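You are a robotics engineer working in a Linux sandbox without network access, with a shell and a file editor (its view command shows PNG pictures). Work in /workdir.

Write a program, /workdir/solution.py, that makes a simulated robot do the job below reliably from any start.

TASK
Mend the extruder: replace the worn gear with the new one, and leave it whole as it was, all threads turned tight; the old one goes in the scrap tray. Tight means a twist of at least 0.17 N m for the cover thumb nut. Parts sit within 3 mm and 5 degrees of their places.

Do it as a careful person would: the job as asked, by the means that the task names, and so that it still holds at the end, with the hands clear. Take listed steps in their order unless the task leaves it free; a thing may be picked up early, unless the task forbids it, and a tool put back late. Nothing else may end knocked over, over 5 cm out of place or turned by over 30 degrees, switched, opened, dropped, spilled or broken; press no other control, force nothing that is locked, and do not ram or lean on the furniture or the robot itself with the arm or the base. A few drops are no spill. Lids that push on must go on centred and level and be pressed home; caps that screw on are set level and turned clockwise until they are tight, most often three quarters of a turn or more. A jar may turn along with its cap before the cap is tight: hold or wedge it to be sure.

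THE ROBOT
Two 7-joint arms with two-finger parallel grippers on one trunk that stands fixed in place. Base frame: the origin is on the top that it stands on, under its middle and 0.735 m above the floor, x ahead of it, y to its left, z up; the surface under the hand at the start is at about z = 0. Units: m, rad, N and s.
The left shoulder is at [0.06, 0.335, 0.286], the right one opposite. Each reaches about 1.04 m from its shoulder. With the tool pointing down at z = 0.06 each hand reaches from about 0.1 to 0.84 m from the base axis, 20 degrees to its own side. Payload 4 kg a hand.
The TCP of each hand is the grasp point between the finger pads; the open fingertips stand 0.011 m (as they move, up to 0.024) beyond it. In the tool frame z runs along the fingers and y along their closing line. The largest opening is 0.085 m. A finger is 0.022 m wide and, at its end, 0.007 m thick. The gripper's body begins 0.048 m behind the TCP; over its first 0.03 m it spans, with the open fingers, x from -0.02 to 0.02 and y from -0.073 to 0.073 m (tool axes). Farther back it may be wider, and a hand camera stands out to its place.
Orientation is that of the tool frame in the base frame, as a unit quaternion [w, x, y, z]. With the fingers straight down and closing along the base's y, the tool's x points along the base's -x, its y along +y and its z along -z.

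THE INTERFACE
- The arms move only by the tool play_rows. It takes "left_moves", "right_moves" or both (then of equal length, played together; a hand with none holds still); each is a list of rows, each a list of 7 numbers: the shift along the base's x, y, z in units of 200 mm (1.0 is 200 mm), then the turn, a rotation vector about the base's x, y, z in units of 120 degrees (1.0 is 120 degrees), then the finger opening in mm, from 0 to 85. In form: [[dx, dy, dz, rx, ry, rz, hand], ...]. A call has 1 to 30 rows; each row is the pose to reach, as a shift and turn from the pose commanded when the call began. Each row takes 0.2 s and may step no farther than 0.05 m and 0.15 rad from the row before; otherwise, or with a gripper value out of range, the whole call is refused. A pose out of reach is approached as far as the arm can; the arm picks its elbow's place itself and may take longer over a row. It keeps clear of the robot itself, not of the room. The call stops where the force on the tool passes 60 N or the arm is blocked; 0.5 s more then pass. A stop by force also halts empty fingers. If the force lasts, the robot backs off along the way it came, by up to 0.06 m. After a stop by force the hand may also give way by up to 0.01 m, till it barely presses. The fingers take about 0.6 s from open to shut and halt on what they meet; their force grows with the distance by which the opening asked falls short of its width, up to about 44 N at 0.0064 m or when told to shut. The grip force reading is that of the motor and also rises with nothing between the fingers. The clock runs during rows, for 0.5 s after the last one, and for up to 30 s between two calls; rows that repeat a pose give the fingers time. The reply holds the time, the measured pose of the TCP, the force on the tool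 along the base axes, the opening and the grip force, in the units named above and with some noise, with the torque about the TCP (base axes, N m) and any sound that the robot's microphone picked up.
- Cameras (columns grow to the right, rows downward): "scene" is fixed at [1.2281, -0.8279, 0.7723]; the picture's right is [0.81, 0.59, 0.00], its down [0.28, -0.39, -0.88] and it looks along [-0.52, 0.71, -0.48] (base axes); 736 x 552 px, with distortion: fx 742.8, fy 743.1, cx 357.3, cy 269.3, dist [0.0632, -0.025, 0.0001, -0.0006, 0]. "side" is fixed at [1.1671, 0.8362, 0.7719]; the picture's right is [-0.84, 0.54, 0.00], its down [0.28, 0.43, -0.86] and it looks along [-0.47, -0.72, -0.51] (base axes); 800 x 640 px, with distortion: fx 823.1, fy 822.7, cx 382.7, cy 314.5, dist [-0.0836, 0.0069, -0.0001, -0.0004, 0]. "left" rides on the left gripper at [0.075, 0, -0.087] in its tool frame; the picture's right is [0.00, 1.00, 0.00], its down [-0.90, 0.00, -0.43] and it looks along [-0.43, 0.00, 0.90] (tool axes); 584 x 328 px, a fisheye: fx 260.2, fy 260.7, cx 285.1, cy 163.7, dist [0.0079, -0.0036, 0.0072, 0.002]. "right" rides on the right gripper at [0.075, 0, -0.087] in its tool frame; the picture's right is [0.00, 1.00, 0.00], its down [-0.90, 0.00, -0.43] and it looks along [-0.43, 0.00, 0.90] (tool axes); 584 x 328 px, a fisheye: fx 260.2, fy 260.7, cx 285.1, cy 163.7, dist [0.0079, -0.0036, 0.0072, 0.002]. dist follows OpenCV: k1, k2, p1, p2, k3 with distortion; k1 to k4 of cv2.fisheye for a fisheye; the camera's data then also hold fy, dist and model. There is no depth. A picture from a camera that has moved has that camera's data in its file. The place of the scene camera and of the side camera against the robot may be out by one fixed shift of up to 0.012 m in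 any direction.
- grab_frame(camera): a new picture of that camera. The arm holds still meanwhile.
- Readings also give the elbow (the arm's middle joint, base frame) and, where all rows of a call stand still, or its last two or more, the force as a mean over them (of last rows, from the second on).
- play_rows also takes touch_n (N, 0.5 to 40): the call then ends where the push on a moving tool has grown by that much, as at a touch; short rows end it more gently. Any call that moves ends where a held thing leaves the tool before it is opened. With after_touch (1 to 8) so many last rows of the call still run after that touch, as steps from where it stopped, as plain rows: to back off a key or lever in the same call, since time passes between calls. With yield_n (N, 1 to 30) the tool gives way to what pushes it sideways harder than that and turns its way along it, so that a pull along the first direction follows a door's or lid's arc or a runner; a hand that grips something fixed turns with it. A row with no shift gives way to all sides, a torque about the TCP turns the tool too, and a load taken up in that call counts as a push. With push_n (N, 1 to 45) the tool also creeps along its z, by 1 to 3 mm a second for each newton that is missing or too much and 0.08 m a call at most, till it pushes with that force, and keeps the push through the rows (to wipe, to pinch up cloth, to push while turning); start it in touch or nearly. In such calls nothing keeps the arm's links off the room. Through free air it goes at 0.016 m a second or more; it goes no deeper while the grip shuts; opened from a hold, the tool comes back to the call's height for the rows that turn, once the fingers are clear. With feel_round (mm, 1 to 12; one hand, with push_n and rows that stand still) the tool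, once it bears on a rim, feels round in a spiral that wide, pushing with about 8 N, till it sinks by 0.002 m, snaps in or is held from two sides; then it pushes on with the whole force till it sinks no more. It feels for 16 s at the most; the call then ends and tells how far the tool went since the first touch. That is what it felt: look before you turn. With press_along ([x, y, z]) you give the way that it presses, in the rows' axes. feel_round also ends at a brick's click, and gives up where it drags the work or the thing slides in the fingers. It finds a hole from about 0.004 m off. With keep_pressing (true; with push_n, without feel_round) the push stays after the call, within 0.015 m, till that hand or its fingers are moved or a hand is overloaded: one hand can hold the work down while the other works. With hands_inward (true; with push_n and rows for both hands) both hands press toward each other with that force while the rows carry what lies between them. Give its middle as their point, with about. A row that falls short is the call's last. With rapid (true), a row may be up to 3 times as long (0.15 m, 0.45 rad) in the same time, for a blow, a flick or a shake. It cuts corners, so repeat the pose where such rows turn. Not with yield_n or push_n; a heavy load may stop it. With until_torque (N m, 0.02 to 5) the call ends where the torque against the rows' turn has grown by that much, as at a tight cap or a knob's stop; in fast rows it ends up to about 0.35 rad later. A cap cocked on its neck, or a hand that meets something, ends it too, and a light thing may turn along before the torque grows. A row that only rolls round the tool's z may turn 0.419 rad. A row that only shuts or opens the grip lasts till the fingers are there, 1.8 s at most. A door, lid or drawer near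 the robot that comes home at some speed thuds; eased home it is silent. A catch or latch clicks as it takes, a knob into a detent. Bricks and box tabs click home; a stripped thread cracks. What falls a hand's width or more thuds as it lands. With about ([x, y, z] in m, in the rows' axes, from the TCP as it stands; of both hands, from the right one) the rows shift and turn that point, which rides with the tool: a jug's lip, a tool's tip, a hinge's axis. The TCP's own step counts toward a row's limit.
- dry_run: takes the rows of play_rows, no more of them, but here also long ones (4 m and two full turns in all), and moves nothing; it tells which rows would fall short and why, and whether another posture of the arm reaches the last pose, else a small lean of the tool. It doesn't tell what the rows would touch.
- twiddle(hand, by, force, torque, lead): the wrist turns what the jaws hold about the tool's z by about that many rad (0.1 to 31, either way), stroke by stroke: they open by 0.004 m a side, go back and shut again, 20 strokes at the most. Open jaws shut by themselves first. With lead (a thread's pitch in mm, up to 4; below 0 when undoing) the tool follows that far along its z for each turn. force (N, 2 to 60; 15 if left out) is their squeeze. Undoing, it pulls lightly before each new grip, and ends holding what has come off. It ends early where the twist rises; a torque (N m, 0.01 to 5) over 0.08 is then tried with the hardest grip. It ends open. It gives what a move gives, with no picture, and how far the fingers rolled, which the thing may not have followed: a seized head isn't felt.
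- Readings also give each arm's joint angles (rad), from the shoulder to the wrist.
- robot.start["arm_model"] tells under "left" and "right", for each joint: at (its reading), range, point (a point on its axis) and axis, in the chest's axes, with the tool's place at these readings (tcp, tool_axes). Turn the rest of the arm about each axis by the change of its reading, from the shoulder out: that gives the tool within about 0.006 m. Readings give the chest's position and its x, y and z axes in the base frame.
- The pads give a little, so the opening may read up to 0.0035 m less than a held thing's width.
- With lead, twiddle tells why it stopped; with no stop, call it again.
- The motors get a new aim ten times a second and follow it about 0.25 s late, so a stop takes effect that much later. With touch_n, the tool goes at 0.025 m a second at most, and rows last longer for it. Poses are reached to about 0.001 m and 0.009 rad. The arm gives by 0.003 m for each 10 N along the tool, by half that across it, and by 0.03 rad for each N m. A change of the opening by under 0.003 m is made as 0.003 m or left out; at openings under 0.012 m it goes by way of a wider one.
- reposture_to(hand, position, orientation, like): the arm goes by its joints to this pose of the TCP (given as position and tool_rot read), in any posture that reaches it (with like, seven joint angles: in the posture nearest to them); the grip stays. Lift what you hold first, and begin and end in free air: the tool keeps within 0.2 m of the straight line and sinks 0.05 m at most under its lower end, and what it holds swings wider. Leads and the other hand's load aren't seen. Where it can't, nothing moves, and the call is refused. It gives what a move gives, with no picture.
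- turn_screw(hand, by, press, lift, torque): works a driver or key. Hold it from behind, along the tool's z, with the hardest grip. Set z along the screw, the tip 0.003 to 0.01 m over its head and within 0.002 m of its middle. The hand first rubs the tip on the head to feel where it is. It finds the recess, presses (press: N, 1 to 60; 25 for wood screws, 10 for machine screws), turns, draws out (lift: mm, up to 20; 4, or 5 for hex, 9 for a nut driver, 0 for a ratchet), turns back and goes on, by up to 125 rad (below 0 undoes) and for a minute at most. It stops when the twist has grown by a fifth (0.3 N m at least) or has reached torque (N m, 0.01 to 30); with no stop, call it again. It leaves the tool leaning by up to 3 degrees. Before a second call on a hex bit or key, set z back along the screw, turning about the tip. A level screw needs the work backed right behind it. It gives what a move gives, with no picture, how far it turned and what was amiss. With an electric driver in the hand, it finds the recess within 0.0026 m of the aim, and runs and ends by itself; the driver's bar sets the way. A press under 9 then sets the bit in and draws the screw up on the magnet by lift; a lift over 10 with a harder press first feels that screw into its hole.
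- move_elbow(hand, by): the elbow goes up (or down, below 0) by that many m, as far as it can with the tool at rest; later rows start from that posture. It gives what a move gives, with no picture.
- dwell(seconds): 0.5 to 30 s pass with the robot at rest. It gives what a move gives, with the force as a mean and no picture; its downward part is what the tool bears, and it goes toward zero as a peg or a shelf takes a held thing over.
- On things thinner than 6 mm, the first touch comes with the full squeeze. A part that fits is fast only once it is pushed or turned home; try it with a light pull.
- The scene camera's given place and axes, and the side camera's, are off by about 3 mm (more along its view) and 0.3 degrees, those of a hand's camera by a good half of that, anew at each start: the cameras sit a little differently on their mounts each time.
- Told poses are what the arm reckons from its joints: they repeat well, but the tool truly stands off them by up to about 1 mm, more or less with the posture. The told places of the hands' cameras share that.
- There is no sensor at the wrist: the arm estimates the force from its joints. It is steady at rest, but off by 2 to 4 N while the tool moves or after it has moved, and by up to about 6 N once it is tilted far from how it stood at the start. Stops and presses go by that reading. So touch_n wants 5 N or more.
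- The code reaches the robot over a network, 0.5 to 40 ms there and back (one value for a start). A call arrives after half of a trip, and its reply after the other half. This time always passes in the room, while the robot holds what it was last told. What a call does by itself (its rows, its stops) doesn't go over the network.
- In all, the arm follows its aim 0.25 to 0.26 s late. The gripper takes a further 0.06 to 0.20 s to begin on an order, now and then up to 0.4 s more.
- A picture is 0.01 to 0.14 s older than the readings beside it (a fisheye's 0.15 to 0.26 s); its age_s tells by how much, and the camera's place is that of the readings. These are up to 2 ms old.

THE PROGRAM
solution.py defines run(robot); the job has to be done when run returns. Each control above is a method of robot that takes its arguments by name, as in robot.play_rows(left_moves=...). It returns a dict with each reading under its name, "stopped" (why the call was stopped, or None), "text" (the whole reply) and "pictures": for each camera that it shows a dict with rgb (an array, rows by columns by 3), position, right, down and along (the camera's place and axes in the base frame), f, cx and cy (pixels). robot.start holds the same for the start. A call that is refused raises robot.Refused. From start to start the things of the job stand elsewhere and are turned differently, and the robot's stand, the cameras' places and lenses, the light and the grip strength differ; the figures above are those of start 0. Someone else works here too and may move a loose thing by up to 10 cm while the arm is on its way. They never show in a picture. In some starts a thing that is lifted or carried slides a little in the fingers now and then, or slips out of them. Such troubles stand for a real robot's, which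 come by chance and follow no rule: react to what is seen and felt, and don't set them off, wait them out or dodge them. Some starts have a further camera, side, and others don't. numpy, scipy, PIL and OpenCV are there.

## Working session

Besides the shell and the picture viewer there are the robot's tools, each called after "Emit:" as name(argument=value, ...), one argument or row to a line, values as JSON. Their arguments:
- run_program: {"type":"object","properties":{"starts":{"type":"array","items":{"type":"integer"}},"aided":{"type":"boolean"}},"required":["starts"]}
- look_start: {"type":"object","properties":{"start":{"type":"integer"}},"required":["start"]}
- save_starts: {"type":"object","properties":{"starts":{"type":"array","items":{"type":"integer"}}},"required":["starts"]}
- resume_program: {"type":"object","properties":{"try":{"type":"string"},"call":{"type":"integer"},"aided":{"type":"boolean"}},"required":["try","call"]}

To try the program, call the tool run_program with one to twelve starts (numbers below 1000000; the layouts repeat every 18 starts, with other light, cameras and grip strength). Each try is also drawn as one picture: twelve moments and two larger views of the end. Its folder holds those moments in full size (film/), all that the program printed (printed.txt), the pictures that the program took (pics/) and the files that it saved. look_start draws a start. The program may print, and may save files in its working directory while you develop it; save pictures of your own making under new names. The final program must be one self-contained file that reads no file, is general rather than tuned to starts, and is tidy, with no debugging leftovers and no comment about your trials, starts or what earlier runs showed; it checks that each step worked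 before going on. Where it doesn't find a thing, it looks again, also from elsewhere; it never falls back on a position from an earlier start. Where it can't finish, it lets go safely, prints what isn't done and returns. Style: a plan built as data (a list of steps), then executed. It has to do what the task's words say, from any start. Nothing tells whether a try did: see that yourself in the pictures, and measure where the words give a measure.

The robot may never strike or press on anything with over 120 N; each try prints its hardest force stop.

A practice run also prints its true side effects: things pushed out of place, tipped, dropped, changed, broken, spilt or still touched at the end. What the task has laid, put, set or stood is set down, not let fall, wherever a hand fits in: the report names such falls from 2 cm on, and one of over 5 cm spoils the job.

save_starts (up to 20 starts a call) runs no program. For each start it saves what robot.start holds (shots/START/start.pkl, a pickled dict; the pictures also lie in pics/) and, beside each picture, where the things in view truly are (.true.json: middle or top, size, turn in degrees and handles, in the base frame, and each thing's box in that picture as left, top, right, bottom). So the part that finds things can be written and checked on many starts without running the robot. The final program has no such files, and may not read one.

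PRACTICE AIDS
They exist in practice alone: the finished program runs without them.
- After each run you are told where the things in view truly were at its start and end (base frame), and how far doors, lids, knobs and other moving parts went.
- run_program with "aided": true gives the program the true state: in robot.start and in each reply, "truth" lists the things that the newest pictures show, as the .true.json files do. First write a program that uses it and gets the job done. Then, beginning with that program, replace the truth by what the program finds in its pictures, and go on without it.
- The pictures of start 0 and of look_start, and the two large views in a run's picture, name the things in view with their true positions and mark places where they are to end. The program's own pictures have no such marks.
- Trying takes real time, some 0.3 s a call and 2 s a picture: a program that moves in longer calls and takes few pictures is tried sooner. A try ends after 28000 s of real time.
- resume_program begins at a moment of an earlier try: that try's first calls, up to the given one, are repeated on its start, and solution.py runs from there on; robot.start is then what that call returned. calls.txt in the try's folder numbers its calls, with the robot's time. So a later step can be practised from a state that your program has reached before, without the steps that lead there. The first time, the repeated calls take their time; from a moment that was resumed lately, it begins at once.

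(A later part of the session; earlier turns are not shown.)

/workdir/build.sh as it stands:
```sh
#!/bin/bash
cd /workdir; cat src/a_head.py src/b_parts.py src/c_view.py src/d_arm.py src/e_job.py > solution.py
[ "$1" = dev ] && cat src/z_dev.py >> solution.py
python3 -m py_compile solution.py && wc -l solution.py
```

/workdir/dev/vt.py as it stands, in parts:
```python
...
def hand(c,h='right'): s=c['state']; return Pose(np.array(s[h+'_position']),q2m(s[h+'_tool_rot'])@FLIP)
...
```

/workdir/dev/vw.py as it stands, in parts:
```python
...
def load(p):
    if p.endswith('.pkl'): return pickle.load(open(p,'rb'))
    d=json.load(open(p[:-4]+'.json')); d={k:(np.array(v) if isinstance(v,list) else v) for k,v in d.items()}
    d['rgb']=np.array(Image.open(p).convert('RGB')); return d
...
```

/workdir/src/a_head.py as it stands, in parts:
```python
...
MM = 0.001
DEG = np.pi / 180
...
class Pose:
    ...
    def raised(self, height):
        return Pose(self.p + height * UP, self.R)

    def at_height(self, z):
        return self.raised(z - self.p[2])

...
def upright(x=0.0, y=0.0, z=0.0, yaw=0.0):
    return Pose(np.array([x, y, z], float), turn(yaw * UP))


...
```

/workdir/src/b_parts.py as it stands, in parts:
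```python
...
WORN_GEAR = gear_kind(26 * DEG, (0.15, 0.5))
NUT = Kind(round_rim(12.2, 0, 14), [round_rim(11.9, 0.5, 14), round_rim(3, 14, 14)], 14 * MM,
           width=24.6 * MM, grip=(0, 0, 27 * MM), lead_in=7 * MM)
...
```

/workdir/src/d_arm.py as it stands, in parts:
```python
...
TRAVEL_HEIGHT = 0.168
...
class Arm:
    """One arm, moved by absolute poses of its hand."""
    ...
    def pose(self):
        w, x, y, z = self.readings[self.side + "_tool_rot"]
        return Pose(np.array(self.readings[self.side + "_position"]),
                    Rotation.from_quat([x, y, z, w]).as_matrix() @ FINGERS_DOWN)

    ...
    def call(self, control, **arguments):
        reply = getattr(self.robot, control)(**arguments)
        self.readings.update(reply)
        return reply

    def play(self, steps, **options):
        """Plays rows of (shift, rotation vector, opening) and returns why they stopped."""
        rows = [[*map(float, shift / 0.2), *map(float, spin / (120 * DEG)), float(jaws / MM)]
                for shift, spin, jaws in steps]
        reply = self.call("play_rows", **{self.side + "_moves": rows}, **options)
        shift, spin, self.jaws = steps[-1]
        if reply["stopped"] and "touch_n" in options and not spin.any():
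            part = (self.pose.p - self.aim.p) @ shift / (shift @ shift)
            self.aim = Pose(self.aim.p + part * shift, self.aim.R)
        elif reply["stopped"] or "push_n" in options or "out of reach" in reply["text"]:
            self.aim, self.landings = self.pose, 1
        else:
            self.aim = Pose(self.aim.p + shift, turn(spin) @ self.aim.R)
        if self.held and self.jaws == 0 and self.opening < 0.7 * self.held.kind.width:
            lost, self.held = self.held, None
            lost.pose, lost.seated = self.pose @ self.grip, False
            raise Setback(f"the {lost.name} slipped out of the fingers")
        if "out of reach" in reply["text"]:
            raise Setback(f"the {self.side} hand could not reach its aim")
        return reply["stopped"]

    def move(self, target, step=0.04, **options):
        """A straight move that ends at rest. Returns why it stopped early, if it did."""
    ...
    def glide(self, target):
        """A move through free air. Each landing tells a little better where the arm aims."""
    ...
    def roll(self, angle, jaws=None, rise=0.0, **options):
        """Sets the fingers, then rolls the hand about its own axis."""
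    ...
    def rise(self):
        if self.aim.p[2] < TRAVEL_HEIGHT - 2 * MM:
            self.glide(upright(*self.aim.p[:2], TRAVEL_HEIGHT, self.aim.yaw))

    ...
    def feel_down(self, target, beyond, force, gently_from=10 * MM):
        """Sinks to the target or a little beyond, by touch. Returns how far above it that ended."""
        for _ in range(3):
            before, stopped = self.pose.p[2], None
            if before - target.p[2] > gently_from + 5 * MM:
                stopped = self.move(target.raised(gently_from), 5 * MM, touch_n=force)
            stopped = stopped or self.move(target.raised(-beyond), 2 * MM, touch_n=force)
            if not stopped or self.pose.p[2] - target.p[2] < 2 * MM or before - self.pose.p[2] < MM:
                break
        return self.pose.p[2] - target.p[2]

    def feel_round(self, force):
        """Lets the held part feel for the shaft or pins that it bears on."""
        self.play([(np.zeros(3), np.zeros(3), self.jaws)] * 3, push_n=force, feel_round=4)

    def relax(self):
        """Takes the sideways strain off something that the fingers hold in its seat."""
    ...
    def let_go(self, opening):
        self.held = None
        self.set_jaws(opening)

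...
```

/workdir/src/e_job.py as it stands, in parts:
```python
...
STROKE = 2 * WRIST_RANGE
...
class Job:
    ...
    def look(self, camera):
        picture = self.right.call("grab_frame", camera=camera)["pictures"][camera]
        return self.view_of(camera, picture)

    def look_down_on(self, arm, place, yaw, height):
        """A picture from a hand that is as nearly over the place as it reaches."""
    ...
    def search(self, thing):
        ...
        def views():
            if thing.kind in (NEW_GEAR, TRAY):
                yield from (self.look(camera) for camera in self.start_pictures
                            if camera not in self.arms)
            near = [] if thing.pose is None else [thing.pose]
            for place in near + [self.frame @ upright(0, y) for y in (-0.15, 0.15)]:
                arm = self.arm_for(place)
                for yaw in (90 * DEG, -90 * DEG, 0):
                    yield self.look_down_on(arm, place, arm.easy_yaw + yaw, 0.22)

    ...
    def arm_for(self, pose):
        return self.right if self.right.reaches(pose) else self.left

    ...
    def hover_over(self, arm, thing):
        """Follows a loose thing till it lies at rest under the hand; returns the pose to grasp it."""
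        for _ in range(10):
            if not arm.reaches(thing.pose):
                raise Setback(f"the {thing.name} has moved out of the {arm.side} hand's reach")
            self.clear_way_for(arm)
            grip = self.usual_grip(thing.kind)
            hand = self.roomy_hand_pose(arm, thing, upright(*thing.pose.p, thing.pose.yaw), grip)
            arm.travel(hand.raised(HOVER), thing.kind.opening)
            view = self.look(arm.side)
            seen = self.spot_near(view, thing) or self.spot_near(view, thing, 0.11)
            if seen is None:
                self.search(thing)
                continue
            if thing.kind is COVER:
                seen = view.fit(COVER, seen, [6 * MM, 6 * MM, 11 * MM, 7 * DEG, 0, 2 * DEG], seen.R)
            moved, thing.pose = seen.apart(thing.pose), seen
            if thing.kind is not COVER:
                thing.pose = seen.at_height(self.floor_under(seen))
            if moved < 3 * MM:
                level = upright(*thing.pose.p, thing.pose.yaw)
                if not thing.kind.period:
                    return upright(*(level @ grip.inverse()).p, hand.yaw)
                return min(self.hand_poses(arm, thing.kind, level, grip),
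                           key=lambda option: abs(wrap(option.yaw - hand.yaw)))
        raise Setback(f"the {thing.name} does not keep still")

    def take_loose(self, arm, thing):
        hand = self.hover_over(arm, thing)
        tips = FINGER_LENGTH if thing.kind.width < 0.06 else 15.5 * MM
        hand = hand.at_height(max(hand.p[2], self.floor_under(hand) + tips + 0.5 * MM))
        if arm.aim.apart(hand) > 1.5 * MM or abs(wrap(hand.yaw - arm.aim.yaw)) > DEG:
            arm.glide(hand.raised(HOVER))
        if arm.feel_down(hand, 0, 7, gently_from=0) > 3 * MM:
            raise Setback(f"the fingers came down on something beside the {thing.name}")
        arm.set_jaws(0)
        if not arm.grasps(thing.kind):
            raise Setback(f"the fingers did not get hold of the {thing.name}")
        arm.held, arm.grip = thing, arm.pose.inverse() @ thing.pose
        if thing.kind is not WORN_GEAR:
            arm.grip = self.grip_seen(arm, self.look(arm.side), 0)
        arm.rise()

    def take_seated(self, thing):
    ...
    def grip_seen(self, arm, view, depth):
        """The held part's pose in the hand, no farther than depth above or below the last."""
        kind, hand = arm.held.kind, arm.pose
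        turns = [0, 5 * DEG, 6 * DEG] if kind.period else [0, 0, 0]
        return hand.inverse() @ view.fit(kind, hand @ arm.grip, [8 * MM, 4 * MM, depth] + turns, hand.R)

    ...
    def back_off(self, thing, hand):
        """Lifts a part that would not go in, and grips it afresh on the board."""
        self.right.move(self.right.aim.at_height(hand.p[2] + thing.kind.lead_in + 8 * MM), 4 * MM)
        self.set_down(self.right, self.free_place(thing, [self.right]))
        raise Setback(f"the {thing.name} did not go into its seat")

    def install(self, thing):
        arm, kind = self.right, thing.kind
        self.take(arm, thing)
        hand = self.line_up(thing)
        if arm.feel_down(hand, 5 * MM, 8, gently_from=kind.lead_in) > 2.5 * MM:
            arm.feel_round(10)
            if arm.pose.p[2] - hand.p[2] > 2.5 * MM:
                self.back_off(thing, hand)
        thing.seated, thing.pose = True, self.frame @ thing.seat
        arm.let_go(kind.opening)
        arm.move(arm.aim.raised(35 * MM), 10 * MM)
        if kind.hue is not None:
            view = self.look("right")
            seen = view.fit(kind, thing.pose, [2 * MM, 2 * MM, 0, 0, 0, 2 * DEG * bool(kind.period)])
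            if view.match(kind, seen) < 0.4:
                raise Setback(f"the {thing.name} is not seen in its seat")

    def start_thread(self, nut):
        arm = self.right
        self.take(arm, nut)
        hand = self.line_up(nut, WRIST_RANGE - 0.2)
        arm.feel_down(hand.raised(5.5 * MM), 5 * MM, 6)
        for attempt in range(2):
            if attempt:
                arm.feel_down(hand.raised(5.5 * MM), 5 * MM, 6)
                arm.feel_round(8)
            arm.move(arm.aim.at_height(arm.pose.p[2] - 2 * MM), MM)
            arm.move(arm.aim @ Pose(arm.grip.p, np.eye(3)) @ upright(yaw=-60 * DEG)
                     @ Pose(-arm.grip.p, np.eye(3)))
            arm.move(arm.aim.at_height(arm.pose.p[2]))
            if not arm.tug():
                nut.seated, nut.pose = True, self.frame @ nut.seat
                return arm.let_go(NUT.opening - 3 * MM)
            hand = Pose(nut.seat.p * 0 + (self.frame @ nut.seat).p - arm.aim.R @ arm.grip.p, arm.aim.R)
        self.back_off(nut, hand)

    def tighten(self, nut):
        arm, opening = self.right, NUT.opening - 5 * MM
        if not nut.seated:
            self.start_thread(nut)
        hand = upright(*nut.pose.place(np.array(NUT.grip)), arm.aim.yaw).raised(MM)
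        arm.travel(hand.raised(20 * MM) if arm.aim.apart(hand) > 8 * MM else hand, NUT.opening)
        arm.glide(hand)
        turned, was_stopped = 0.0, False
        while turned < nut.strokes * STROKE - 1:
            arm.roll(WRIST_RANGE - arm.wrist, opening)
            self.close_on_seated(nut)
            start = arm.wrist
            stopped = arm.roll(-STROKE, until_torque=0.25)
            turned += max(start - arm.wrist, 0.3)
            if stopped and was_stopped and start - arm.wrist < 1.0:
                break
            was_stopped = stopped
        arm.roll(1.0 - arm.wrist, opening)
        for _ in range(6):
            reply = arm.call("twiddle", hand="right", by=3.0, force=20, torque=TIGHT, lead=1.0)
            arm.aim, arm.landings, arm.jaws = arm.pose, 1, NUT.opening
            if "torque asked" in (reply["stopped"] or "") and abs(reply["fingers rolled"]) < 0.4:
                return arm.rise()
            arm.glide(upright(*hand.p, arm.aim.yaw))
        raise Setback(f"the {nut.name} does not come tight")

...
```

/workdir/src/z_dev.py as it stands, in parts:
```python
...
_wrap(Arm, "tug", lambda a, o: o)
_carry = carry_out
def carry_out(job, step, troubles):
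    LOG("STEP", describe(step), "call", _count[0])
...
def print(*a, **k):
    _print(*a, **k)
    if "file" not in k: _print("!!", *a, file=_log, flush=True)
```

View /workdir/v/a.png

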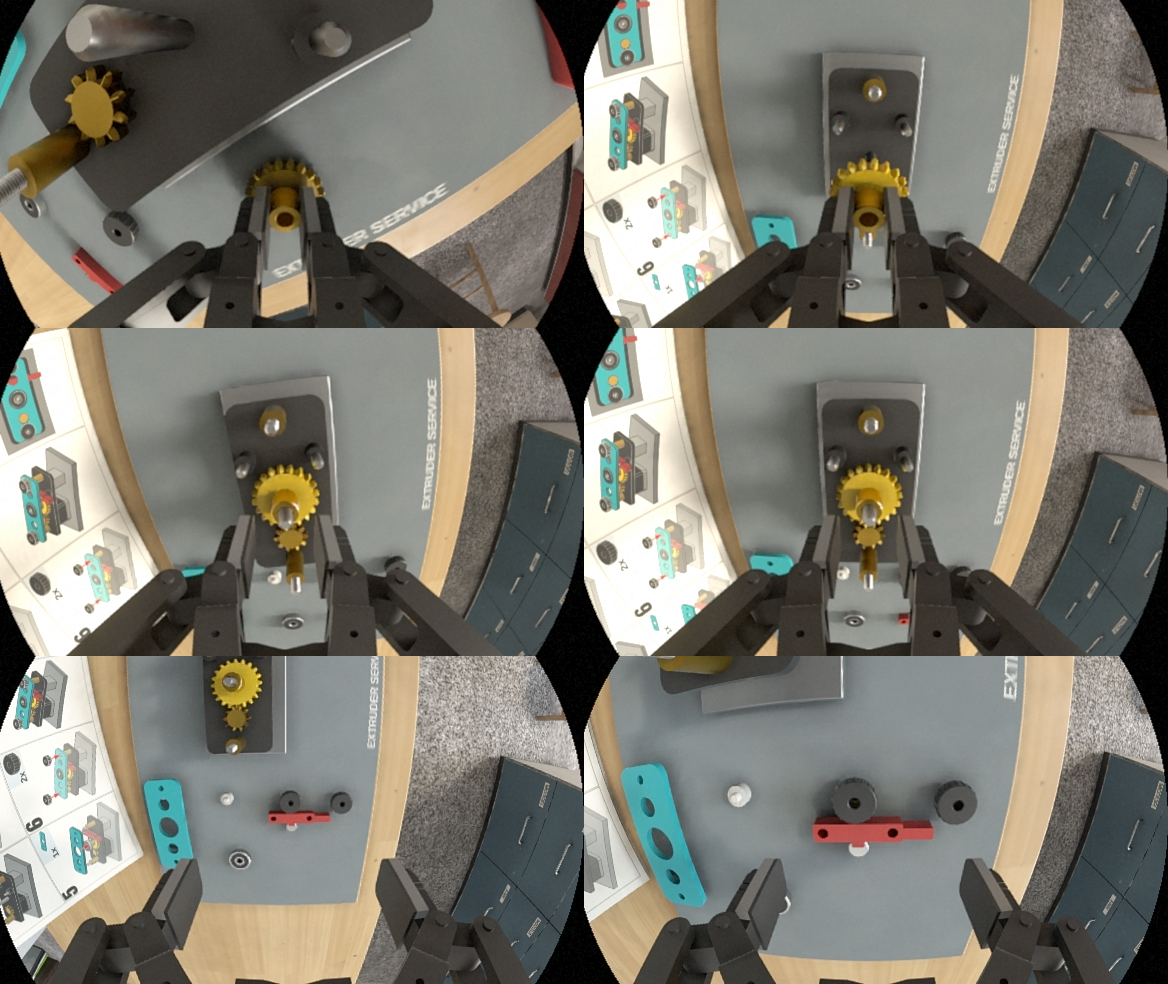

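```bash
cd /workdir; for s in 0 2 4; do echo "== $s"; grep -h "truth in hand\|grip_seen\|feel_round\|tug True" runs/010_start$s/log.txt | sed 's/ was .*//' | cut -c1-130; done; cat > dev/tr.py <<'E'
import sys,pickle,glob
for f in sys.argv[2:]:
    s=pickle.load(open(f,'rb'))['state']
    for t in s.get('truth',[]):
        if sys.argv[1] in t['name']: print(f[-8:],s['t'],{k:v for k,v in t.items() if k in('name','centre','tilt','turn','foot_top_z','yaw','turn_deg')})
E
python3 dev/tr.py thumb runs/010_start0/p04[123].pkl
```

```text
== 0
    = tug True
    = tug True
      truth in hand worn gear (0.1 0.3 -35.3) tilt 0
      truth in hand worn gear (0.3 0.3 -34.8) tilt 0
      truth in hand new gear (1.1 0.4 -35.1) tilt 0
    = grip_seen new gear depth0 (0.5 0.9 -35.1) yaw52.7 tilt0.1
      truth in hand new gear (0.3 -0.0 -34.8) tilt 0
    = grip_seen new gear depth0 (-0.1 0.3 -35.1) yaw44.3 tilt0.1
      truth in hand new gear (1.3 -0.3 -34.6) tilt 0
    = grip_seen new gear depth0 (0.1 0.0 -34.5) yaw90.0 tilt0.0
      truth in hand idler arm (7.3 -0.5 -17.4) tilt 0
    = grip_seen idler depth0 (1.2 -9.3 -17.4) yaw90.6 tilt1.3
      truth in hand idler arm (7.7 -0.2 -17.7) tilt 0
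    = grip_seen idler depth0 (1.1 -9.2 -17.4) yaw90.4 tilt2.7
      truth in hand shaft bearing (0.8 -0.4 -25.3) tilt 0
    = grip_seen bearing depth0 (0.0 0.1 -25.3) yaw90.2 tilt0.3
      truth in hand shaft bearing (1.3 0.1 -24.9) tilt 0
    = grip_seen bearing depth0 (0.2 -0.0 -25.3) yaw90.2 tilt0.3
      truth in hand gear cover (2.4 -0.2 -17.0) tilt 1
    = grip_seen cover depth0 (1.5 0.0 -17.0) yaw90.0 tilt0.1
      truth in hand gear cover (1.9 -0.3 -17.3) tilt 1
    = grip_seen cover depth0 (1.3 0.3 -17.0) yaw90.1 tilt0.2
      truth in hand cover thumb nut (0.9 -0.5 -27.1) tilt 4
    = grip_seen first nut depth0 (0.4 -0.2 -27.1) yaw89.8 tilt0.4
      truth in hand cover thumb nut (1.3 -0.0 -27.5) tilt 4
    = grip_seen first nut depth0 (2.5 1.2 -27.1) yaw89.8 tilt0.4
    = grip_seen first nut depth8 (5.0 1.2 -30.9) yaw89.8 tilt0.4
    = tug True
  #330 t=582.3 r feel_round<start_thread {'push_n': 8, 'feel_round': 4} (567.2 -120.5 132.0) yaw-76.4 tilt1.2 F(9 -5 8) Tz0.05 o=2
      truth in hand cover thumb nut (1.5 -0.2 -26.9) tilt 2
    = grip_seen second nut depth0 (0.3 0.2 -26.9) yaw89.8 tilt0.4
      truth in hand cover thumb nut (0.8 0.5 -26.9) tilt 2
    = grip_seen second nut depth0 (1.5 0.9 -26.9) yaw89.8 tilt0.4
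    = grip_seen second nut depth8 (5.4 0.6 -31.8) yaw89.8 tilt0.4
    = tug True
  #387 t=735.1 r feel_round<start_thread {'push_n': 8, 'feel_round': 4} (570.1 -15.1 133.1) yaw-62.4 tilt0.9 F(-1 -0 -0) Tz0.05 o=
== 2
    = tug True
    = tug True
      truth in hand worn gear (0.7 -0.5 -35.1) tilt 0
      truth in hand worn gear (1.0 0.0 -35.0) tilt 0
      truth in hand new gear (0.1 -1.2 -34.7) tilt 1
    = grip_seen new gear depth0 (-2.4 0.4 -34.7) yaw-97.5 tilt0.2
      truth in hand new gear (-0.0 0.3 -34.9) tilt 0
    = grip_seen new gear depth0 (0.5 -0.1 -34.9) yaw95.9 tilt0.1
      truth in hand new gear (-0.3 0.2 -35.6) tilt 0
    = grip_seen new gear depth0 (0.4 -0.0 -34.9) yaw97.8 tilt0.1
      truth in hand idler arm (5.2 -0.1 -17.6) tilt 0
    = grip_seen idler depth0 (0.3 -9.4 -17.6) yaw90.2 tilt2.4
      truth in hand idler arm (5.3 -0.1 -17.4) tilt 0
    = grip_seen idler depth0 (0.3 -9.7 -17.6) yaw90.2 tilt2.7
      truth in hand shaft bearing (-1.2 -0.2 -25.4) tilt 0
    = grip_seen bearing depth0 (-0.4 -0.0 -25.4) yaw89.7 tilt0.2
      truth in hand shaft bearing (-1.6 0.1 -25.1) tilt 0
    = grip_seen bearing depth0 (-0.4 -0.4 -25.4) yaw89.7 tilt0.2
      truth in hand gear cover (-0.4 -0.4 -17.4) tilt 1
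    = grip_seen cover depth0 (0.3 -0.4 -17.0) yaw90.2 tilt0.2
      truth in hand gear cover (-0.5 -0.3 -17.5) tilt 1
    = grip_seen cover depth0 (-0.0 -0.1 -17.0) yaw90.3 tilt0.2
      truth in hand cover thumb nut (-0.3 0.3 -27.3) tilt 2
    = grip_seen first nut depth0 (1.3 -0.4 -27.3) yaw89.7 tilt0.1
      truth in hand cover thumb nut (-0.2 -0.5 -27.3) tilt 2
    = grip_seen first nut depth0 (0.8 -0.8 -27.3) yaw89.7 tilt0.1
      truth in hand cover thumb nut (-0.2 -0.3 -27.0) tilt 2
    = grip_seen second nut depth0 (0.9 -0.4 -27.0) yaw90.2 tilt0.3
      truth in hand cover thumb nut (0.1 0.2 -27.3) tilt 2
    = grip_seen second nut depth0 (0.7 -0.6 -27.0) yaw90.2 tilt0.3
== 4
    = tug True
    = tug True
      truth in hand worn gear (0.1 -0.3 -34.9) tilt 1
      truth in hand worn gear (-0.4 0.3 -35.1) tilt 1
      truth in hand new gear (0.6 -0.5 -34.6) tilt 1
    = grip_seen new gear depth0 (0.7 -0.5 -34.6) yaw93.8 tilt0.0
      truth in hand new gear (0.8 0.2 -34.6) tilt 0
    = grip_seen new gear depth0 (0.7 -0.3 -34.6) yaw93.3 tilt0.0
      truth in hand idler arm (5.7 0.2 -17.7) tilt 0
    = grip_seen idler depth0 (0.2 -9.9 -17.7) yaw90.6 tilt1.7
p041.pkl 544.1 {'name': 'cover thumb nut', 'centre': [0.615, -0.198, 0.018], 'yaw': -176.0, 'tilt': 0, 'foot_top_z': [0.011, 0.025]}
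p041.pkl 544.1 {'name': 'cover thumb nut', 'centre': [0.676, -0.199, 0.018], 'yaw': 177.0, 'tilt': 0, 'foot_top_z': [0.011, 0.025]}
p042.pkl 549.9 {'name': 'cover thumb nut', 'centre': [0.613, -0.198, 0.019], 'yaw': -175.0, 'tilt': 4, 'foot_top_z': [0.011, 0.027]}
p042.pkl 549.9 {'name': 'cover thumb nut', 'centre': [0.676, -0.199, 0.018], 'yaw': 177.0, 'tilt': 0, 'foot_top_z': [0.011, 0.025]}
p043.pkl 555.1 {'name': 'cover thumb nut', 'centre': [0.571, -0.121, 0.127], 'yaw': -100.0, 'tilt': 4, 'foot_top_z': [0.119, 0.135]}
p043.pkl 555.1 {'name': 'cover thumb nut', 'centre': [0.676, -0.199, 0.018], 'yaw': 177.0, 'tilt': 0, 'foot_top_z': [0.011, 0.025]}
```

```bash
cd /workdir; python3 - <<'E'
import re
def sub(f,a,b):
    s=open(f).read(); assert s.count(a)==1,(f,a,s.count(a)); open(f,'w').write(s.replace(a,b))
D='src/d_arm.py'; J='src/e_job.py'
sub(D,'''            if before - target.p[2] > gently_from + 5 * MM:
                stopped = self.move(target.raised(gently_from), 5 * MM, touch_n=force)
            stopped = stopped or self.move(target.raised(-beyond), 2 * MM, touch_n=force)
''','''            if before - target.p[2] > gently_from + 5 * MM:
                stopped = self.move(target.raised(gently_from), 5 * MM, touch_n=force)
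            if not stopped and self.aim.p[2] - target.p[2] + beyond > 0.1 * MM:
                stopped = self.move(target.raised(-beyond), 2 * MM, touch_n=force)
''')
sub(D,'''    def feel_round(self, force):
        """Lets the held part feel for the shaft or pins that it bears on."""
        self.play([(np.zeros(3), np.zeros(3), self.jaws)] * 3, push_n=force, feel_round=4)

''','')
sub(D,'''reply["stopped"] or "push_n" in options or "out of reach"''','''reply["stopped"] or "out of reach"''')
sub(J,'''        if thing.kind is not WORN_GEAR:
            arm.grip = self.grip_seen(arm, self.look(arm.side), 0)
        arm.rise()
''','''        arm.glide(arm.aim.raised(30 * MM))
        if thing.kind is not WORN_GEAR:
            arm.grip = self.grip_seen(arm, self.look(arm.side), 0)
        arm.rise()
''')
sub(J,'''        view = self.look(arm.side)
        grip = self.grip_seen(arm, view, 0)
''','''        view = self.look(arm.side)
        if arm.held.kind.hue is None:
            return
        grip = self.grip_seen(arm, view, 0)
''')
sub(J,'''        if arm.feel_down(hand, 5 * MM, 8, gently_from=kind.lead_in) > 2.5 * MM:
            arm.feel_round(10)
            if arm.pose.p[2] - hand.p[2] > 2.5 * MM:
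                self.back_off(thing, hand)
        thing.seated, thing.pose = True, self.frame @ thing.seat
        arm.let_go(kind.opening)
        arm.move(arm.aim.raised(35 * MM), 10 * MM)
        if kind.hue is not None:
            view = self.look("right")
''','''        for offset in (0, 1.5 * MM, -1.5 * MM):
            if offset:
                arm.move(arm.aim.at_height(hand.p[2] + kind.lead_in + 4 * MM), 4 * MM)
                arm.glide((hand @ upright(offset)).raised(kind.lead_in + 4 * MM))
            if arm.feel_down(hand @ upright(offset), 5 * MM, 8, kind.lead_in) < 4 * MM:
                break
        else:
            self.back_off(thing, hand)
        thing.seated, thing.pose = True, self.frame @ thing.seat
        arm.let_go(kind.opening)
        arm.move(arm.aim.raised(35 * MM), 10 * MM)
        if kind.hue is not None:
            view = self.look_down_on(arm, thing.pose, arm.aim.yaw, TRAVEL_HEIGHT)
''')
sub(J,'''        arm.feel_down(hand.raised(5.5 * MM), 5 * MM, 6)
        for attempt in range(2):
            if attempt:
                arm.feel_down(hand.raised(5.5 * MM), 5 * MM, 6)
                arm.feel_round(8)
            arm.move(arm.aim.at_height(arm.pose.p[2] - 2 * MM), MM)
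''','''        for offset in (0, 2 * MM, -2 * MM):
            if offset:
                arm.glide((hand @ upright(offset)).raised(NUT.lead_in + 4 * MM))
            arm.feel_down((hand @ upright(offset)).raised(5.5 * MM), 5 * MM, 6)
            arm.move(arm.aim.at_height(arm.pose.p[2] - 2 * MM), MM)
''')
sub(J,'''            hand = Pose(nut.seat.p * 0 + (self.frame @ nut.seat).p - arm.aim.R @ arm.grip.p, arm.aim.R)
''','')
sub(J,'''            start = arm.wrist
            stopped = arm.roll(-STROKE, until_torque=0.25)
            turned += max(start - arm.wrist, 0.3)
            if stopped and was_stopped and start - arm.wrist < 1.0:
                break
''','''            start = arm.pose.yaw
            stopped = arm.roll(-STROKE, until_torque=0.25)
            angle = (start + 0.3 - arm.pose.yaw) % (2 * np.pi) - 0.3
            turned += max(angle, 0.3)
            if stopped and was_stopped and angle < 1.0:
                break
''')
sub(J,'''            for place in near + [self.frame @ upright(0, y) for y in (-0.15, 0.15)]:
                arm = self.arm_for(place)
                for yaw in (90 * DEG, -90 * DEG, 0):
                    yield''','''            for yaw in (0, 90 * DEG, -90 * DEG):
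                for place in near + [self.frame @ upright(0, y) for y in (0.15, -0.15)]:
                    arm = self.arm_for(place)
                    yield''')
sub('src/z_dev.py','''_carry = carry_out
''','''_fd = Arm.feel_down
def _fd2(self, *a, **k):
    if self.held: self.call("grab_frame", camera=self.side)
    return _fd(self, *a, **k)
Arm.feel_down = _fd2
_carry = carry_out
''')
E
./build.sh dev
```

```text
1115 solution.py
```

Emit:
run_program(
  starts=[1,3,5,6,7,8,9,10,11,12,13,14],
  aided=true,
)

```text
start 1: the program ran to its end; ended at 773 s after 399 calls; force stops 0; side effects: none; picture: runs/011_start1/film.png
truly, at the start (base frame, m): new gear middle [0.472, -0.012, 0.024], turned -68.0 degrees; idler arm middle [0.58, -0.049, 0.086], turned 90.0 degrees; shaft bearing middle [0.57, -0.07, 0.099], turned 90.0 degrees; gear cover middle [0.57, -0.07, 0.098], turned 90.0 degrees; cover thumb nut middle [0.57, -0.122, 0.108], turned 90.0 degrees; cover thumb nut middle [0.57, -0.018, 0.108], turned 90.0 degrees; worn gear middle [0.57, -0.07, 0.082], turned 90.0 degrees; extruder scrap top [0.645, 0.155, 0.015], turned 90.0 degrees; leaflet middle [0.282, -0.069, 0.133], turned 88.0 degrees; scrap tray middle [0.645, 0.155, 0.023], turned 90.0 degrees; extruder body middle [0.57, -0.07, 0.059], turned 90.0 degrees; extruder service board middle [0.57, -0.07, 0.011], turned 90.0 degrees
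truly, at the end (base frame, m): new gear middle [0.57, -0.069, 0.082], turned -70.0 degrees; idler arm middle [0.58, -0.049, 0.086], turned 90.0 degrees; shaft bearing middle [0.57, -0.07, 0.099], turned 90.0 degrees; gear cover middle [0.57, -0.07, 0.098], turned 90.0 degrees; cover thumb nut middle [0.57, -0.122, 0.108], turned -94.0 degrees; cover thumb nut middle [0.57, -0.018, 0.108], turned -99.0 degrees; worn gear middle [0.645, 0.154, 0.028], turned 99.0 degrees; extruder scrap top [0.645, 0.155, 0.015], turned 90.0 degrees; leaflet middle [0.282, -0.069, 0.133], turned 88.0 degrees; scrap tray middle [0.645, 0.155, 0.023], turned 90.0 degrees; extruder body middle [0.57, -0.07, 0.059], turned 90.0 degrees; extruder service board middle [0.57, -0.07, 0.011], turned 90.0 degrees
The extruder is whole again with its new gear, and the worn gear is in the tray.

start 3: the program ran to its end; ended at 736 s after 377 calls; force stops 0; side effects: none; picture: runs/011_start3/film.png
truly, at the start (base frame, m): new gear middle [0.417, 0.028, 0.024], turned 160.0 degrees; idler arm middle [0.529, 0.001, 0.086], turned 90.0 degrees; shaft bearing middle [0.52, -0.02, 0.099], turned 90.0 degrees; gear cover middle [0.52, -0.02, 0.098], turned 90.0 degrees; cover thumb nut middle [0.52, -0.072, 0.108], turned 90.0 degrees; cover thumb nut middle [0.52, 0.032, 0.108], turned 90.0 degrees; worn gear middle [0.52, -0.02, 0.082], turned 90.0 degrees; extruder scrap top [0.446, 0.157, 0.015], turned -82.0 degrees; extruder body middle [0.52, -0.02, 0.059], turned 90.0 degrees; scrap tray middle [0.446, 0.157, 0.023], turned -82.0 degrees; leaflet middle [0.225, -0.001, 0.133], turned 82.0 degrees; extruder service board middle [0.52, -0.02, 0.011], turned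 90.0 degrees
truly, at the end (base frame, m): new gear middle [0.52, -0.019, 0.082], turned 161.0 degrees; idler arm middle [0.53, 0.001, 0.086], turned 89.0 degrees; shaft bearing middle [0.52, -0.02, 0.099], turned 88.0 degrees; gear cover middle [0.52, -0.019, 0.098], turned 89.0 degrees; cover thumb nut middle [0.52, -0.071, 0.108], turned -122.0 degrees; cover thumb nut middle [0.521, 0.033, 0.108], turned -128.0 degrees; worn gear middle [0.447, 0.158, 0.028], turned 98.0 degrees; extruder scrap top [0.446, 0.157, 0.015], turned -82.0 degrees; scrap tray middle [0.446, 0.157, 0.023], turned -82.0 degrees; extruder body middle [0.52, -0.019, 0.059], turned 89.0 degrees
remove second nut: the second nut slipped out of the fingers
The extruder is whole again with its new gear, and the worn gear is in the tray.

start 5: the program ran to its end; ended at 895 s after 473 calls; force stops 0; side effects: none; picture: runs/011_start5/film.png
truly, at the start (base frame, m): new gear middle [0.517, 0.047, 0.024], turned 77.0 degrees; idler arm middle [0.58, -0.099, 0.086], turned 90.0 degrees; shaft bearing middle [0.57, -0.12, 0.099], turned 90.0 degrees; gear cover middle [0.57, -0.12, 0.098], turned 90.0 degrees; cover thumb nut middle [0.57, -0.172, 0.108], turned 90.0 degrees; cover thumb nut middle [0.57, -0.068, 0.108], turned 90.0 degrees; worn gear middle [0.57, -0.12, 0.082], turned 90.0 degrees; extruder scrap top [0.645, 0.105, 0.015], turned 90.0 degrees; extruder body middle [0.57, -0.12, 0.059], turned 90.0 degrees; extruder service board middle [0.57, -0.12, 0.011], turned 90.0 degrees; leaflet middle [0.287, -0.107, 0.133], turned 95.0 degrees; scrap tray middle [0.645, 0.105, 0.023], turned 90.0 degrees
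truly, at the end (base frame, m): new gear middle [0.571, -0.119, 0.082], turned 71.0 degrees; idler arm middle [0.58, -0.099, 0.086], turned 90.0 degrees; shaft bearing middle [0.571, -0.119, 0.099], turned 76.0 degrees; gear cover middle [0.571, -0.119, 0.098], turned 90.0 degrees; cover thumb nut middle [0.571, -0.171, 0.108], turned -88.0 degrees; cover thumb nut middle [0.57, -0.067, 0.108], turned -80.0 degrees; worn gear middle [0.647, 0.106, 0.028], turned 91.0 degrees; extruder scrap top [0.645, 0.105, 0.015], turned 90.0 degrees; leaflet middle [0.287, -0.107, 0.133], turned 95.0 degrees; extruder body middle [0.571, -0.119, 0.059], turned 90.0 degrees; extruder service board middle [0.57, -0.12, 0.011], turned 90.0 degrees; scrap tray middle [0.645, 0.105, 0.023], turned 90.0 degrees
remove bearing: the bearing slipped out of the fingers
The extruder is whole again with its new gear, and the worn gear is in the tray.

start 6: the program ran to its end; ended at 807 s after 440 calls; force stops 0; side effects: none; picture: runs/011_start6/film.png
truly, at the start (base frame, m): new gear middle [0.49, 0.157, 0.024], turned 36.0 degrees; idler arm middle [0.529, 0.001, 0.086], turned 90.0 degrees; shaft bearing middle [0.52, -0.02, 0.099], turned 90.0 degrees; gear cover middle [0.52, -0.02, 0.098], turned 90.0 degrees; cover thumb nut middle [0.52, -0.072, 0.108], turned 90.0 degrees; cover thumb nut middle [0.52, 0.032, 0.108], turned 90.0 degrees; worn gear middle [0.52, -0.02, 0.082], turned 90.0 degrees; extruder scrap top [0.595, 0.205, 0.015], turned 90.0 degrees; extruder body middle [0.52, -0.02, 0.059], turned 90.0 degrees; scrap tray middle [0.595, 0.205, 0.023], turned 90.0 degrees; extruder service board middle [0.52, -0.02, 0.011], turned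 90.0 degrees; leaflet middle [0.213, 0.009, 0.133], turned 91.0 degrees
truly, at the end (base frame, m): new gear middle [0.52, -0.019, 0.082], turned 54.0 degrees; idler arm middle [0.529, 0.001, 0.086], turned 90.0 degrees; shaft bearing middle [0.52, -0.02, 0.099], turned 89.0 degrees; gear cover middle [0.52, -0.02, 0.098], turned 90.0 degrees; cover thumb nut middle [0.519, -0.072, 0.108], turned -102.0 degrees; cover thumb nut middle [0.52, 0.032, 0.108], turned -97.0 degrees; worn gear middle [0.599, 0.207, 0.028], turned 90.0 degrees; extruder scrap top [0.595, 0.205, 0.015], turned 90.0 degrees; scrap tray middle [0.595, 0.205, 0.023], turned 90.0 degrees; extruder body middle [0.52, -0.02, 0.059], turned 90.0 degrees
install new gear: the fingers did not get hold of the new gear
install new gear: the new gear has moved out of the right hand's reach
The extruder is whole again with its new gear, and the worn gear is in the tray.

start 7: the program ran to its end; ended at 758 s after 397 calls; force stops 0; side effects: none; picture: runs/011_start7/film.png
truly, at the start (base frame, m): new gear middle [0.467, 0.041, 0.024], turned 147.0 degrees; idler arm middle [0.58, -0.049, 0.086], turned 90.0 degrees; shaft bearing middle [0.57, -0.07, 0.099], turned 90.0 degrees; gear cover middle [0.57, -0.07, 0.098], turned 90.0 degrees; cover thumb nut middle [0.57, -0.122, 0.108], turned 90.0 degrees; cover thumb nut middle [0.57, -0.018, 0.108], turned 90.0 degrees; worn gear middle [0.57, -0.07, 0.082], turned 90.0 degrees; extruder scrap top [0.645, 0.155, 0.015], turned 90.0 degrees; extruder body middle [0.57, -0.07, 0.059], turned 90.0 degrees; extruder service board middle [0.57, -0.07, 0.011], turned 90.0 degrees; leaflet middle [0.271, -0.087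, 0.133], turned 90.0 degrees
truly, at the end (base frame, m): new gear middle [0.57, -0.07, 0.082], turned 143.0 degrees; idler arm middle [0.579, -0.049, 0.086], turned 90.0 degrees; shaft bearing middle [0.569, -0.07, 0.099], turned 90.0 degrees; gear cover middle [0.57, -0.071, 0.098], turned 90.0 degrees; cover thumb nut middle [0.569, -0.122, 0.108], turned -105.0 degrees; cover thumb nut middle [0.57, -0.018, 0.108], turned -77.0 degrees; worn gear middle [0.646, 0.155, 0.028], turned 89.0 degrees; extruder scrap top [0.645, 0.155, 0.015], turned 90.0 degrees; leaflet middle [0.271, -0.087, 0.133], turned 90.0 degrees; scrap tray middle [0.645, 0.155, 0.023], turned 90.0 degrees; extruder body middle [0.569, -0.07, 0.059], turned 90.0 degrees; extruder service board middle [0.57, -0.07, 0.011], turned 90.0 degrees
The extruder is whole again with its new gear, and the worn gear is in the tray.

start 8: the program ran to its end; ended at 783 s after 416 calls; force stops 0; side effects: none; picture: runs/011_start8/film.png
truly, at the start (base frame, m): new gear middle [0.462, -0.01, 0.024], turned 147.0 degrees; idler arm middle [0.58, -0.099, 0.086], turned 90.0 degrees; shaft bearing middle [0.57, -0.12, 0.099], turned 90.0 degrees; gear cover middle [0.57, -0.12, 0.098], turned 90.0 degrees; cover thumb nut middle [0.57, -0.172, 0.108], turned 90.0 degrees; cover thumb nut middle [0.57, -0.068, 0.108], turned 90.0 degrees; worn gear middle [0.57, -0.12, 0.082], turned 90.0 degrees; extruder scrap top [0.645, 0.105, 0.015], turned 90.0 degrees; leaflet middle [0.275, -0.099, 0.133], turned 88.0 degrees; extruder body middle [0.57, -0.12, 0.059], turned 90.0 degrees; extruder service board middle [0.57, -0.12, 0.011], turned 90.0 degrees
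truly, at the end (base frame, m): new gear middle [0.572, -0.119, 0.082], turned 145.0 degrees; idler arm middle [0.581, -0.099, 0.086], turned 91.0 degrees; shaft bearing middle [0.572, -0.119, 0.099], turned 91.0 degrees; gear cover middle [0.572, -0.12, 0.098], turned 91.0 degrees; cover thumb nut middle [0.572, -0.171, 0.108], turned -100.0 degrees; cover thumb nut middle [0.571, -0.067, 0.108], turned -102.0 degrees; worn gear middle [0.648, 0.105, 0.028], turned 90.0 degrees; extruder scrap top [0.646, 0.106, 0.015], turned 90.0 degrees; leaflet middle [0.275, -0.099, 0.133], turned 88.0 degrees; extruder body middle [0.571, -0.119, 0.059], turned 91.0 degrees; extruder service board middle [0.571, -0.119, 0.011], turned 90.0 degrees; scrap tray middle [0.646, 0.106, 0.023], turned 90.0 degrees
The extruder is whole again with its new gear, and the worn gear is in the tray.

start 9: the program ran to its end; ended at 750 s after 388 calls; force stops 0; side effects: none; picture: runs/011_start9/film.png
truly, at the start (base frame, m): new gear middle [0.476, -0.088, 0.024], turned -36.0 degrees; idler arm middle [0.58, -0.049, 0.086], turned 90.0 degrees; shaft bearing middle [0.57, -0.07, 0.099], turned 90.0 degrees; gear cover middle [0.57, -0.07, 0.098], turned 90.0 degrees; cover thumb nut middle [0.57, -0.122, 0.108], turned 90.0 degrees; cover thumb nut middle [0.57, -0.018, 0.108], turned 90.0 degrees; worn gear middle [0.57, -0.07, 0.082], turned 90.0 degrees; extruder scrap top [0.545, 0.126, 0.015], turned 149.0 degrees; scrap tray middle [0.545, 0.126, 0.023], turned 149.0 degrees; extruder body middle [0.57, -0.07, 0.059], turned 90.0 degrees; leaflet middle [0.261, -0.091, 0.133], turned 92.0 degrees; extruder service board middle [0.57, -0.07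, 0.011], turned 90.0 degrees
truly, at the end (base frame, m): new gear middle [0.57, -0.069, 0.082], turned -36.0 degrees; idler arm middle [0.58, -0.048, 0.086], turned 90.0 degrees; shaft bearing middle [0.57, -0.069, 0.099], turned 90.0 degrees; gear cover middle [0.57, -0.069, 0.098], turned 90.0 degrees; cover thumb nut middle [0.569, -0.121, 0.108], turned -108.0 degrees; cover thumb nut middle [0.57, -0.017, 0.108], turned -82.0 degrees; worn gear middle [0.545, 0.128, 0.028], turned 150.0 degrees; extruder scrap top [0.546, 0.127, 0.015], turned 149.0 degrees; leaflet middle [0.261, -0.091, 0.133], turned 92.0 degrees; scrap tray middle [0.546, 0.127, 0.023], turned 149.0 degrees; extruder body middle [0.57, -0.069, 0.059], turned 90.0 degrees; extruder service board middle [0.571, -0.069, 0.011], turned 90.0 degrees
The extruder is whole again with its new gear, and the worn gear is in the tray.

start 10: the program ran to its end; ended at 397 s after 192 calls; force stops 0; side effects: extruder worn is still touched; picture: runs/011_start10/film.png
truly, at the start (base frame, m): new gear middle [0.462, -0.02, 0.024], turned -156.0 degrees; idler arm middle [0.58, -0.099, 0.086], turned 90.0 degrees; shaft bearing middle [0.57, -0.12, 0.099], turned 90.0 degrees; gear cover middle [0.57, -0.12, 0.098], turned 90.0 degrees; cover thumb nut middle [0.57, -0.172, 0.108], turned 90.0 degrees; cover thumb nut middle [0.57, -0.068, 0.108], turned 90.0 degrees; worn gear middle [0.57, -0.12, 0.082], turned 90.0 degrees; extruder scrap top [0.573, 0.082, 0.015], turned 106.0 degrees; leaflet middle [0.296, -0.138, 0.133], turned 90.0 degrees; scrap tray middle [0.573, 0.082, 0.023], turned 106.0 degrees; extruder body middle [0.57, -0.12, 0.059], turned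 90.0 degrees; extruder service board middle [0.57, -0.12, 0.011], turned 90.0 degrees
truly, at the end (base frame, m): new gear middle [0.462, -0.02, 0.024], turned -156.0 degrees; idler arm middle [0.644, -0.335, 0.017], turned 89.0 degrees; shaft bearing middle [0.549, -0.329, 0.016], turned 90.0 degrees; gear cover middle [0.462, -0.277, 0.023], turned 90.0 degrees; cover thumb nut middle [0.614, -0.249, 0.018], turned 148.0 degrees; cover thumb nut middle [0.674, -0.249, 0.018], turned 149.0 degrees; worn gear middle [0.572, -0.057, 0.154], turned 88.0 degrees; extruder scrap top [0.573, 0.082, 0.015], turned 106.0 degrees; extruder body middle [0.57, -0.119, 0.059], turned 90.0 degrees; extruder service board middle [0.57, -0.12, 0.011], turned 90.0 degrees; scrap tray middle [0.573, 0.082, 0.023], turned 106.0 degrees; leaflet middle [0.296, -0.138, 0.133], turned 90.0 degrees
scrap worn gear: the right hand could not reach its aim
scrap worn gear: the right hand could not reach its aim
scrap worn gear: the right hand could not reach its aim
scrap worn gear: the right hand could not reach its aim
scrap worn gear: the right hand could not reach its aim
withdraw: the right hand could not reach its aim
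withdraw: the right hand could not reach its aim
withdraw: the right hand could not reach its aim
withdraw: the right hand could not reach its aim
withdraw: the right hand could not reach its aim
Not done: scrap worn gear, install new gear, install idler, install bearing, install cover, start thread first nut, tighten first nut, start thread second nut, tighten second nut, inspect

start 11: the program ran to its end; ended at 744 s after 386 calls; force stops 0; side effects: none; picture: runs/011_start11/film.png
truly, at the start (base frame, m): new gear middle [0.47, -0.12, 0.024], turned 94.0 degrees; idler arm middle [0.58, -0.049, 0.086], turned 90.0 degrees; shaft bearing middle [0.57, -0.07, 0.099], turned 90.0 degrees; gear cover middle [0.57, -0.07, 0.098], turned 90.0 degrees; cover thumb nut middle [0.57, -0.122, 0.108], turned 90.0 degrees; cover thumb nut middle [0.57, -0.018, 0.108], turned 90.0 degrees; worn gear middle [0.57, -0.07, 0.082], turned 90.0 degrees; extruder scrap top [0.542, 0.114, 0.015], turned -118.0 degrees; scrap tray middle [0.542, 0.114, 0.023], turned -118.0 degrees; extruder body middle [0.57, -0.07, 0.059], turned 90.0 degrees; leaflet middle [0.266, -0.084, 0.133], turned 90.0 degrees; extruder service board middle [0.57, -0.07, 0.011], turned 90.0 degrees
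truly, at the end (base frame, m): new gear middle [0.57, -0.07, 0.082], turned 91.0 degrees; idler arm middle [0.579, -0.05, 0.086], turned 90.0 degrees; shaft bearing middle [0.57, -0.07, 0.099], turned 91.0 degrees; gear cover middle [0.569, -0.071, 0.098], turned 90.0 degrees; cover thumb nut middle [0.569, -0.122, 0.108], turned -108.0 degrees; cover thumb nut middle [0.57, -0.018, 0.108], turned -105.0 degrees; worn gear middle [0.543, 0.115, 0.028], turned 62.0 degrees; extruder scrap top [0.542, 0.114, 0.015], turned -118.0 degrees; leaflet middle [0.266, -0.084, 0.133], turned 90.0 degrees; scrap tray middle [0.542, 0.114, 0.023], turned -118.0 degrees; extruder body middle [0.57, -0.07, 0.059], turned 90.0 degrees; extruder service board middle [0.57, -0.07, 0.011], turned 90.0 degrees
The extruder is whole again with its new gear, and the worn gear is in the tray.

start 12: the program ran to its end; ended at 486 s after 288 calls; force stops 0; side effects: none; picture: runs/011_start12/film.png
truly, at the start (base frame, m): new gear middle [0.431, -0.26, 0.024], turned -127.0 degrees; idler arm middle [0.53, -0.149, 0.086], turned 90.0 degrees; shaft bearing middle [0.52, -0.17, 0.099], turned 90.0 degrees; gear cover middle [0.52, -0.17, 0.098], turned 90.0 degrees; cover thumb nut middle [0.52, -0.222, 0.108], turned 90.0 degrees; cover thumb nut middle [0.52, -0.118, 0.108], turned 90.0 degrees; worn gear middle [0.52, -0.17, 0.082], turned 90.0 degrees; extruder scrap top [0.595, 0.055, 0.015], turned 90.0 degrees; scrap tray middle [0.595, 0.055, 0.023], turned 90.0 degrees; leaflet middle [0.242, -0.174, 0.133], turned 93.0 degrees; extruder body middle [0.52, -0.17, 0.059], turned 90.0 degrees; extruder service board middle [0.52, -0.17,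 0.011], turned 90.0 degrees
truly, at the end (base frame, m): new gear middle [0.519, -0.17, 0.082], turned -126.0 degrees; idler arm middle [0.529, -0.149, 0.086], turned 90.0 degrees; shaft bearing middle [0.519, -0.17, 0.099], turned 90.0 degrees; gear cover middle [0.495, -0.01, 0.014], turned 91.0 degrees; cover thumb nut middle [0.566, -0.297, 0.018], turned 175.0 degrees; cover thumb nut middle [0.625, -0.299, 0.018], turned 178.0 degrees; worn gear middle [0.596, 0.057, 0.028], turned 89.0 degrees; extruder scrap top [0.596, 0.055, 0.015], turned 90.0 degrees; extruder body middle [0.519, -0.17, 0.059], turned 90.0 degrees; leaflet middle [0.242, -0.174, 0.133], turned 93.0 degrees; extruder service board middle [0.521, -0.17, 0.011], turned 90.0 degrees
install cover: the fingers did not get hold of the cover
install cover: the fingers did not get hold of the cover
install cover: the fingers did not get hold of the cover
install cover: the fingers did not get hold of the cover
install cover: the fingers did not get hold of the cover
Not done: install cover, start thread first nut, tighten first nut, start thread second nut, tighten second nut, inspect

start 13: the program ran to its end; ended at 1048 s after 620 calls; force stops 0; side effects: none; picture: runs/011_start13/film.png
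truly, at the start (base frame, m): new gear middle [0.466, -0.094, 0.024], turned 59.0 degrees; idler arm middle [0.579, -0.049, 0.086], turned 90.0 degrees; shaft bearing middle [0.57, -0.07, 0.099], turned 90.0 degrees; gear cover middle [0.57, -0.07, 0.098], turned 90.0 degrees; cover thumb nut middle [0.57, -0.122, 0.108], turned 90.0 degrees; cover thumb nut middle [0.57, -0.018, 0.108], turned 90.0 degrees; worn gear middle [0.57, -0.07, 0.082], turned 90.0 degrees; extruder scrap top [0.473, 0.095, 0.015], turned -152.0 degrees; scrap tray middle [0.473, 0.095, 0.023], turned -152.0 degrees; leaflet middle [0.269, -0.09, 0.133], turned 97.0 degrees; extruder body middle [0.57, -0.07, 0.059], turned 90.0 degrees; extruder service board middle [0.57, -0.07, 0.011], turned 90.0 degrees
truly, at the end (base frame, m): new gear middle [0.569, -0.069, 0.082], turned 56.0 degrees; idler arm middle [0.578, -0.048, 0.086], turned 90.0 degrees; shaft bearing middle [0.569, -0.069, 0.099], turned 78.0 degrees; gear cover middle [0.569, -0.069, 0.098], turned 91.0 degrees; cover thumb nut middle [0.569, -0.121, 0.108], turned -78.0 degrees; cover thumb nut middle [0.569, -0.017, 0.108], turned -111.0 degrees; worn gear middle [0.473, 0.096, 0.028], turned 28.0 degrees; extruder scrap top [0.473, 0.095, 0.015], turned -152.0 degrees; leaflet middle [0.269, -0.09, 0.133], turned 97.0 degrees; scrap tray middle [0.473, 0.095, 0.023], turned -152.0 degrees; extruder body middle [0.569, -0.069, 0.059], turned 90.0 degrees; extruder service board middle [0.57, -0.07, 0.011], turned 90.0 degrees
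search tray: the tray is nowhere to be seen
install bearing: the bearing slipped out of the fingers
install bearing: the bearing does not keep still
The extruder is whole again with its new gear, and the worn gear is in the tray.

start 14: the program ran to its end; ended at 866 s after 415 calls; force stops 0; side effects: none; picture: runs/011_start14/film.png
truly, at the start (base frame, m): new gear middle [0.408, 0.058, 0.024], turned -172.0 degrees; idler arm middle [0.529, 0.001, 0.086], turned 90.0 degrees; shaft bearing middle [0.52, -0.02, 0.099], turned 90.0 degrees; gear cover middle [0.52, -0.02, 0.098], turned 90.0 degrees; cover thumb nut middle [0.52, -0.072, 0.108], turned 90.0 degrees; cover thumb nut middle [0.52, 0.032, 0.108], turned 90.0 degrees; worn gear middle [0.52, -0.02, 0.082], turned 90.0 degrees; extruder scrap top [0.595, 0.205, 0.015], turned 90.0 degrees; leaflet middle [0.228, -0.036, 0.133], turned 83.0 degrees; scrap tray middle [0.595, 0.205, 0.023], turned 90.0 degrees; extruder body middle [0.52, -0.02, 0.059], turned 90.0 degrees; extruder service board middle [0.52, -0.02, 0.011], turned 90.0 degrees
truly, at the end (base frame, m): new gear middle [0.521, -0.02, 0.082], turned -162.0 degrees; idler arm middle [0.53, 0.001, 0.086], turned 91.0 degrees; shaft bearing middle [0.521, -0.02, 0.099], turned 90.0 degrees; gear cover middle [0.521, -0.02, 0.098], turned 91.0 degrees; cover thumb nut middle [0.522, -0.072, 0.108], turned -81.0 degrees; cover thumb nut middle [0.521, 0.032, 0.108], turned -46.0 degrees; worn gear middle [0.596, 0.205, 0.028], turned 90.0 degrees; extruder scrap top [0.595, 0.205, 0.015], turned 90.0 degrees; scrap tray middle [0.595, 0.205, 0.023], turned 90.0 degrees; leaflet middle [0.228, -0.036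, 0.133], turned 83.0 degrees; extruder body middle [0.521, -0.02, 0.059], turned 91.0 degrees
tighten first nut: the first nut does not come tight
The extruder is whole again with its new gear, and the worn gear is in the tray.
```

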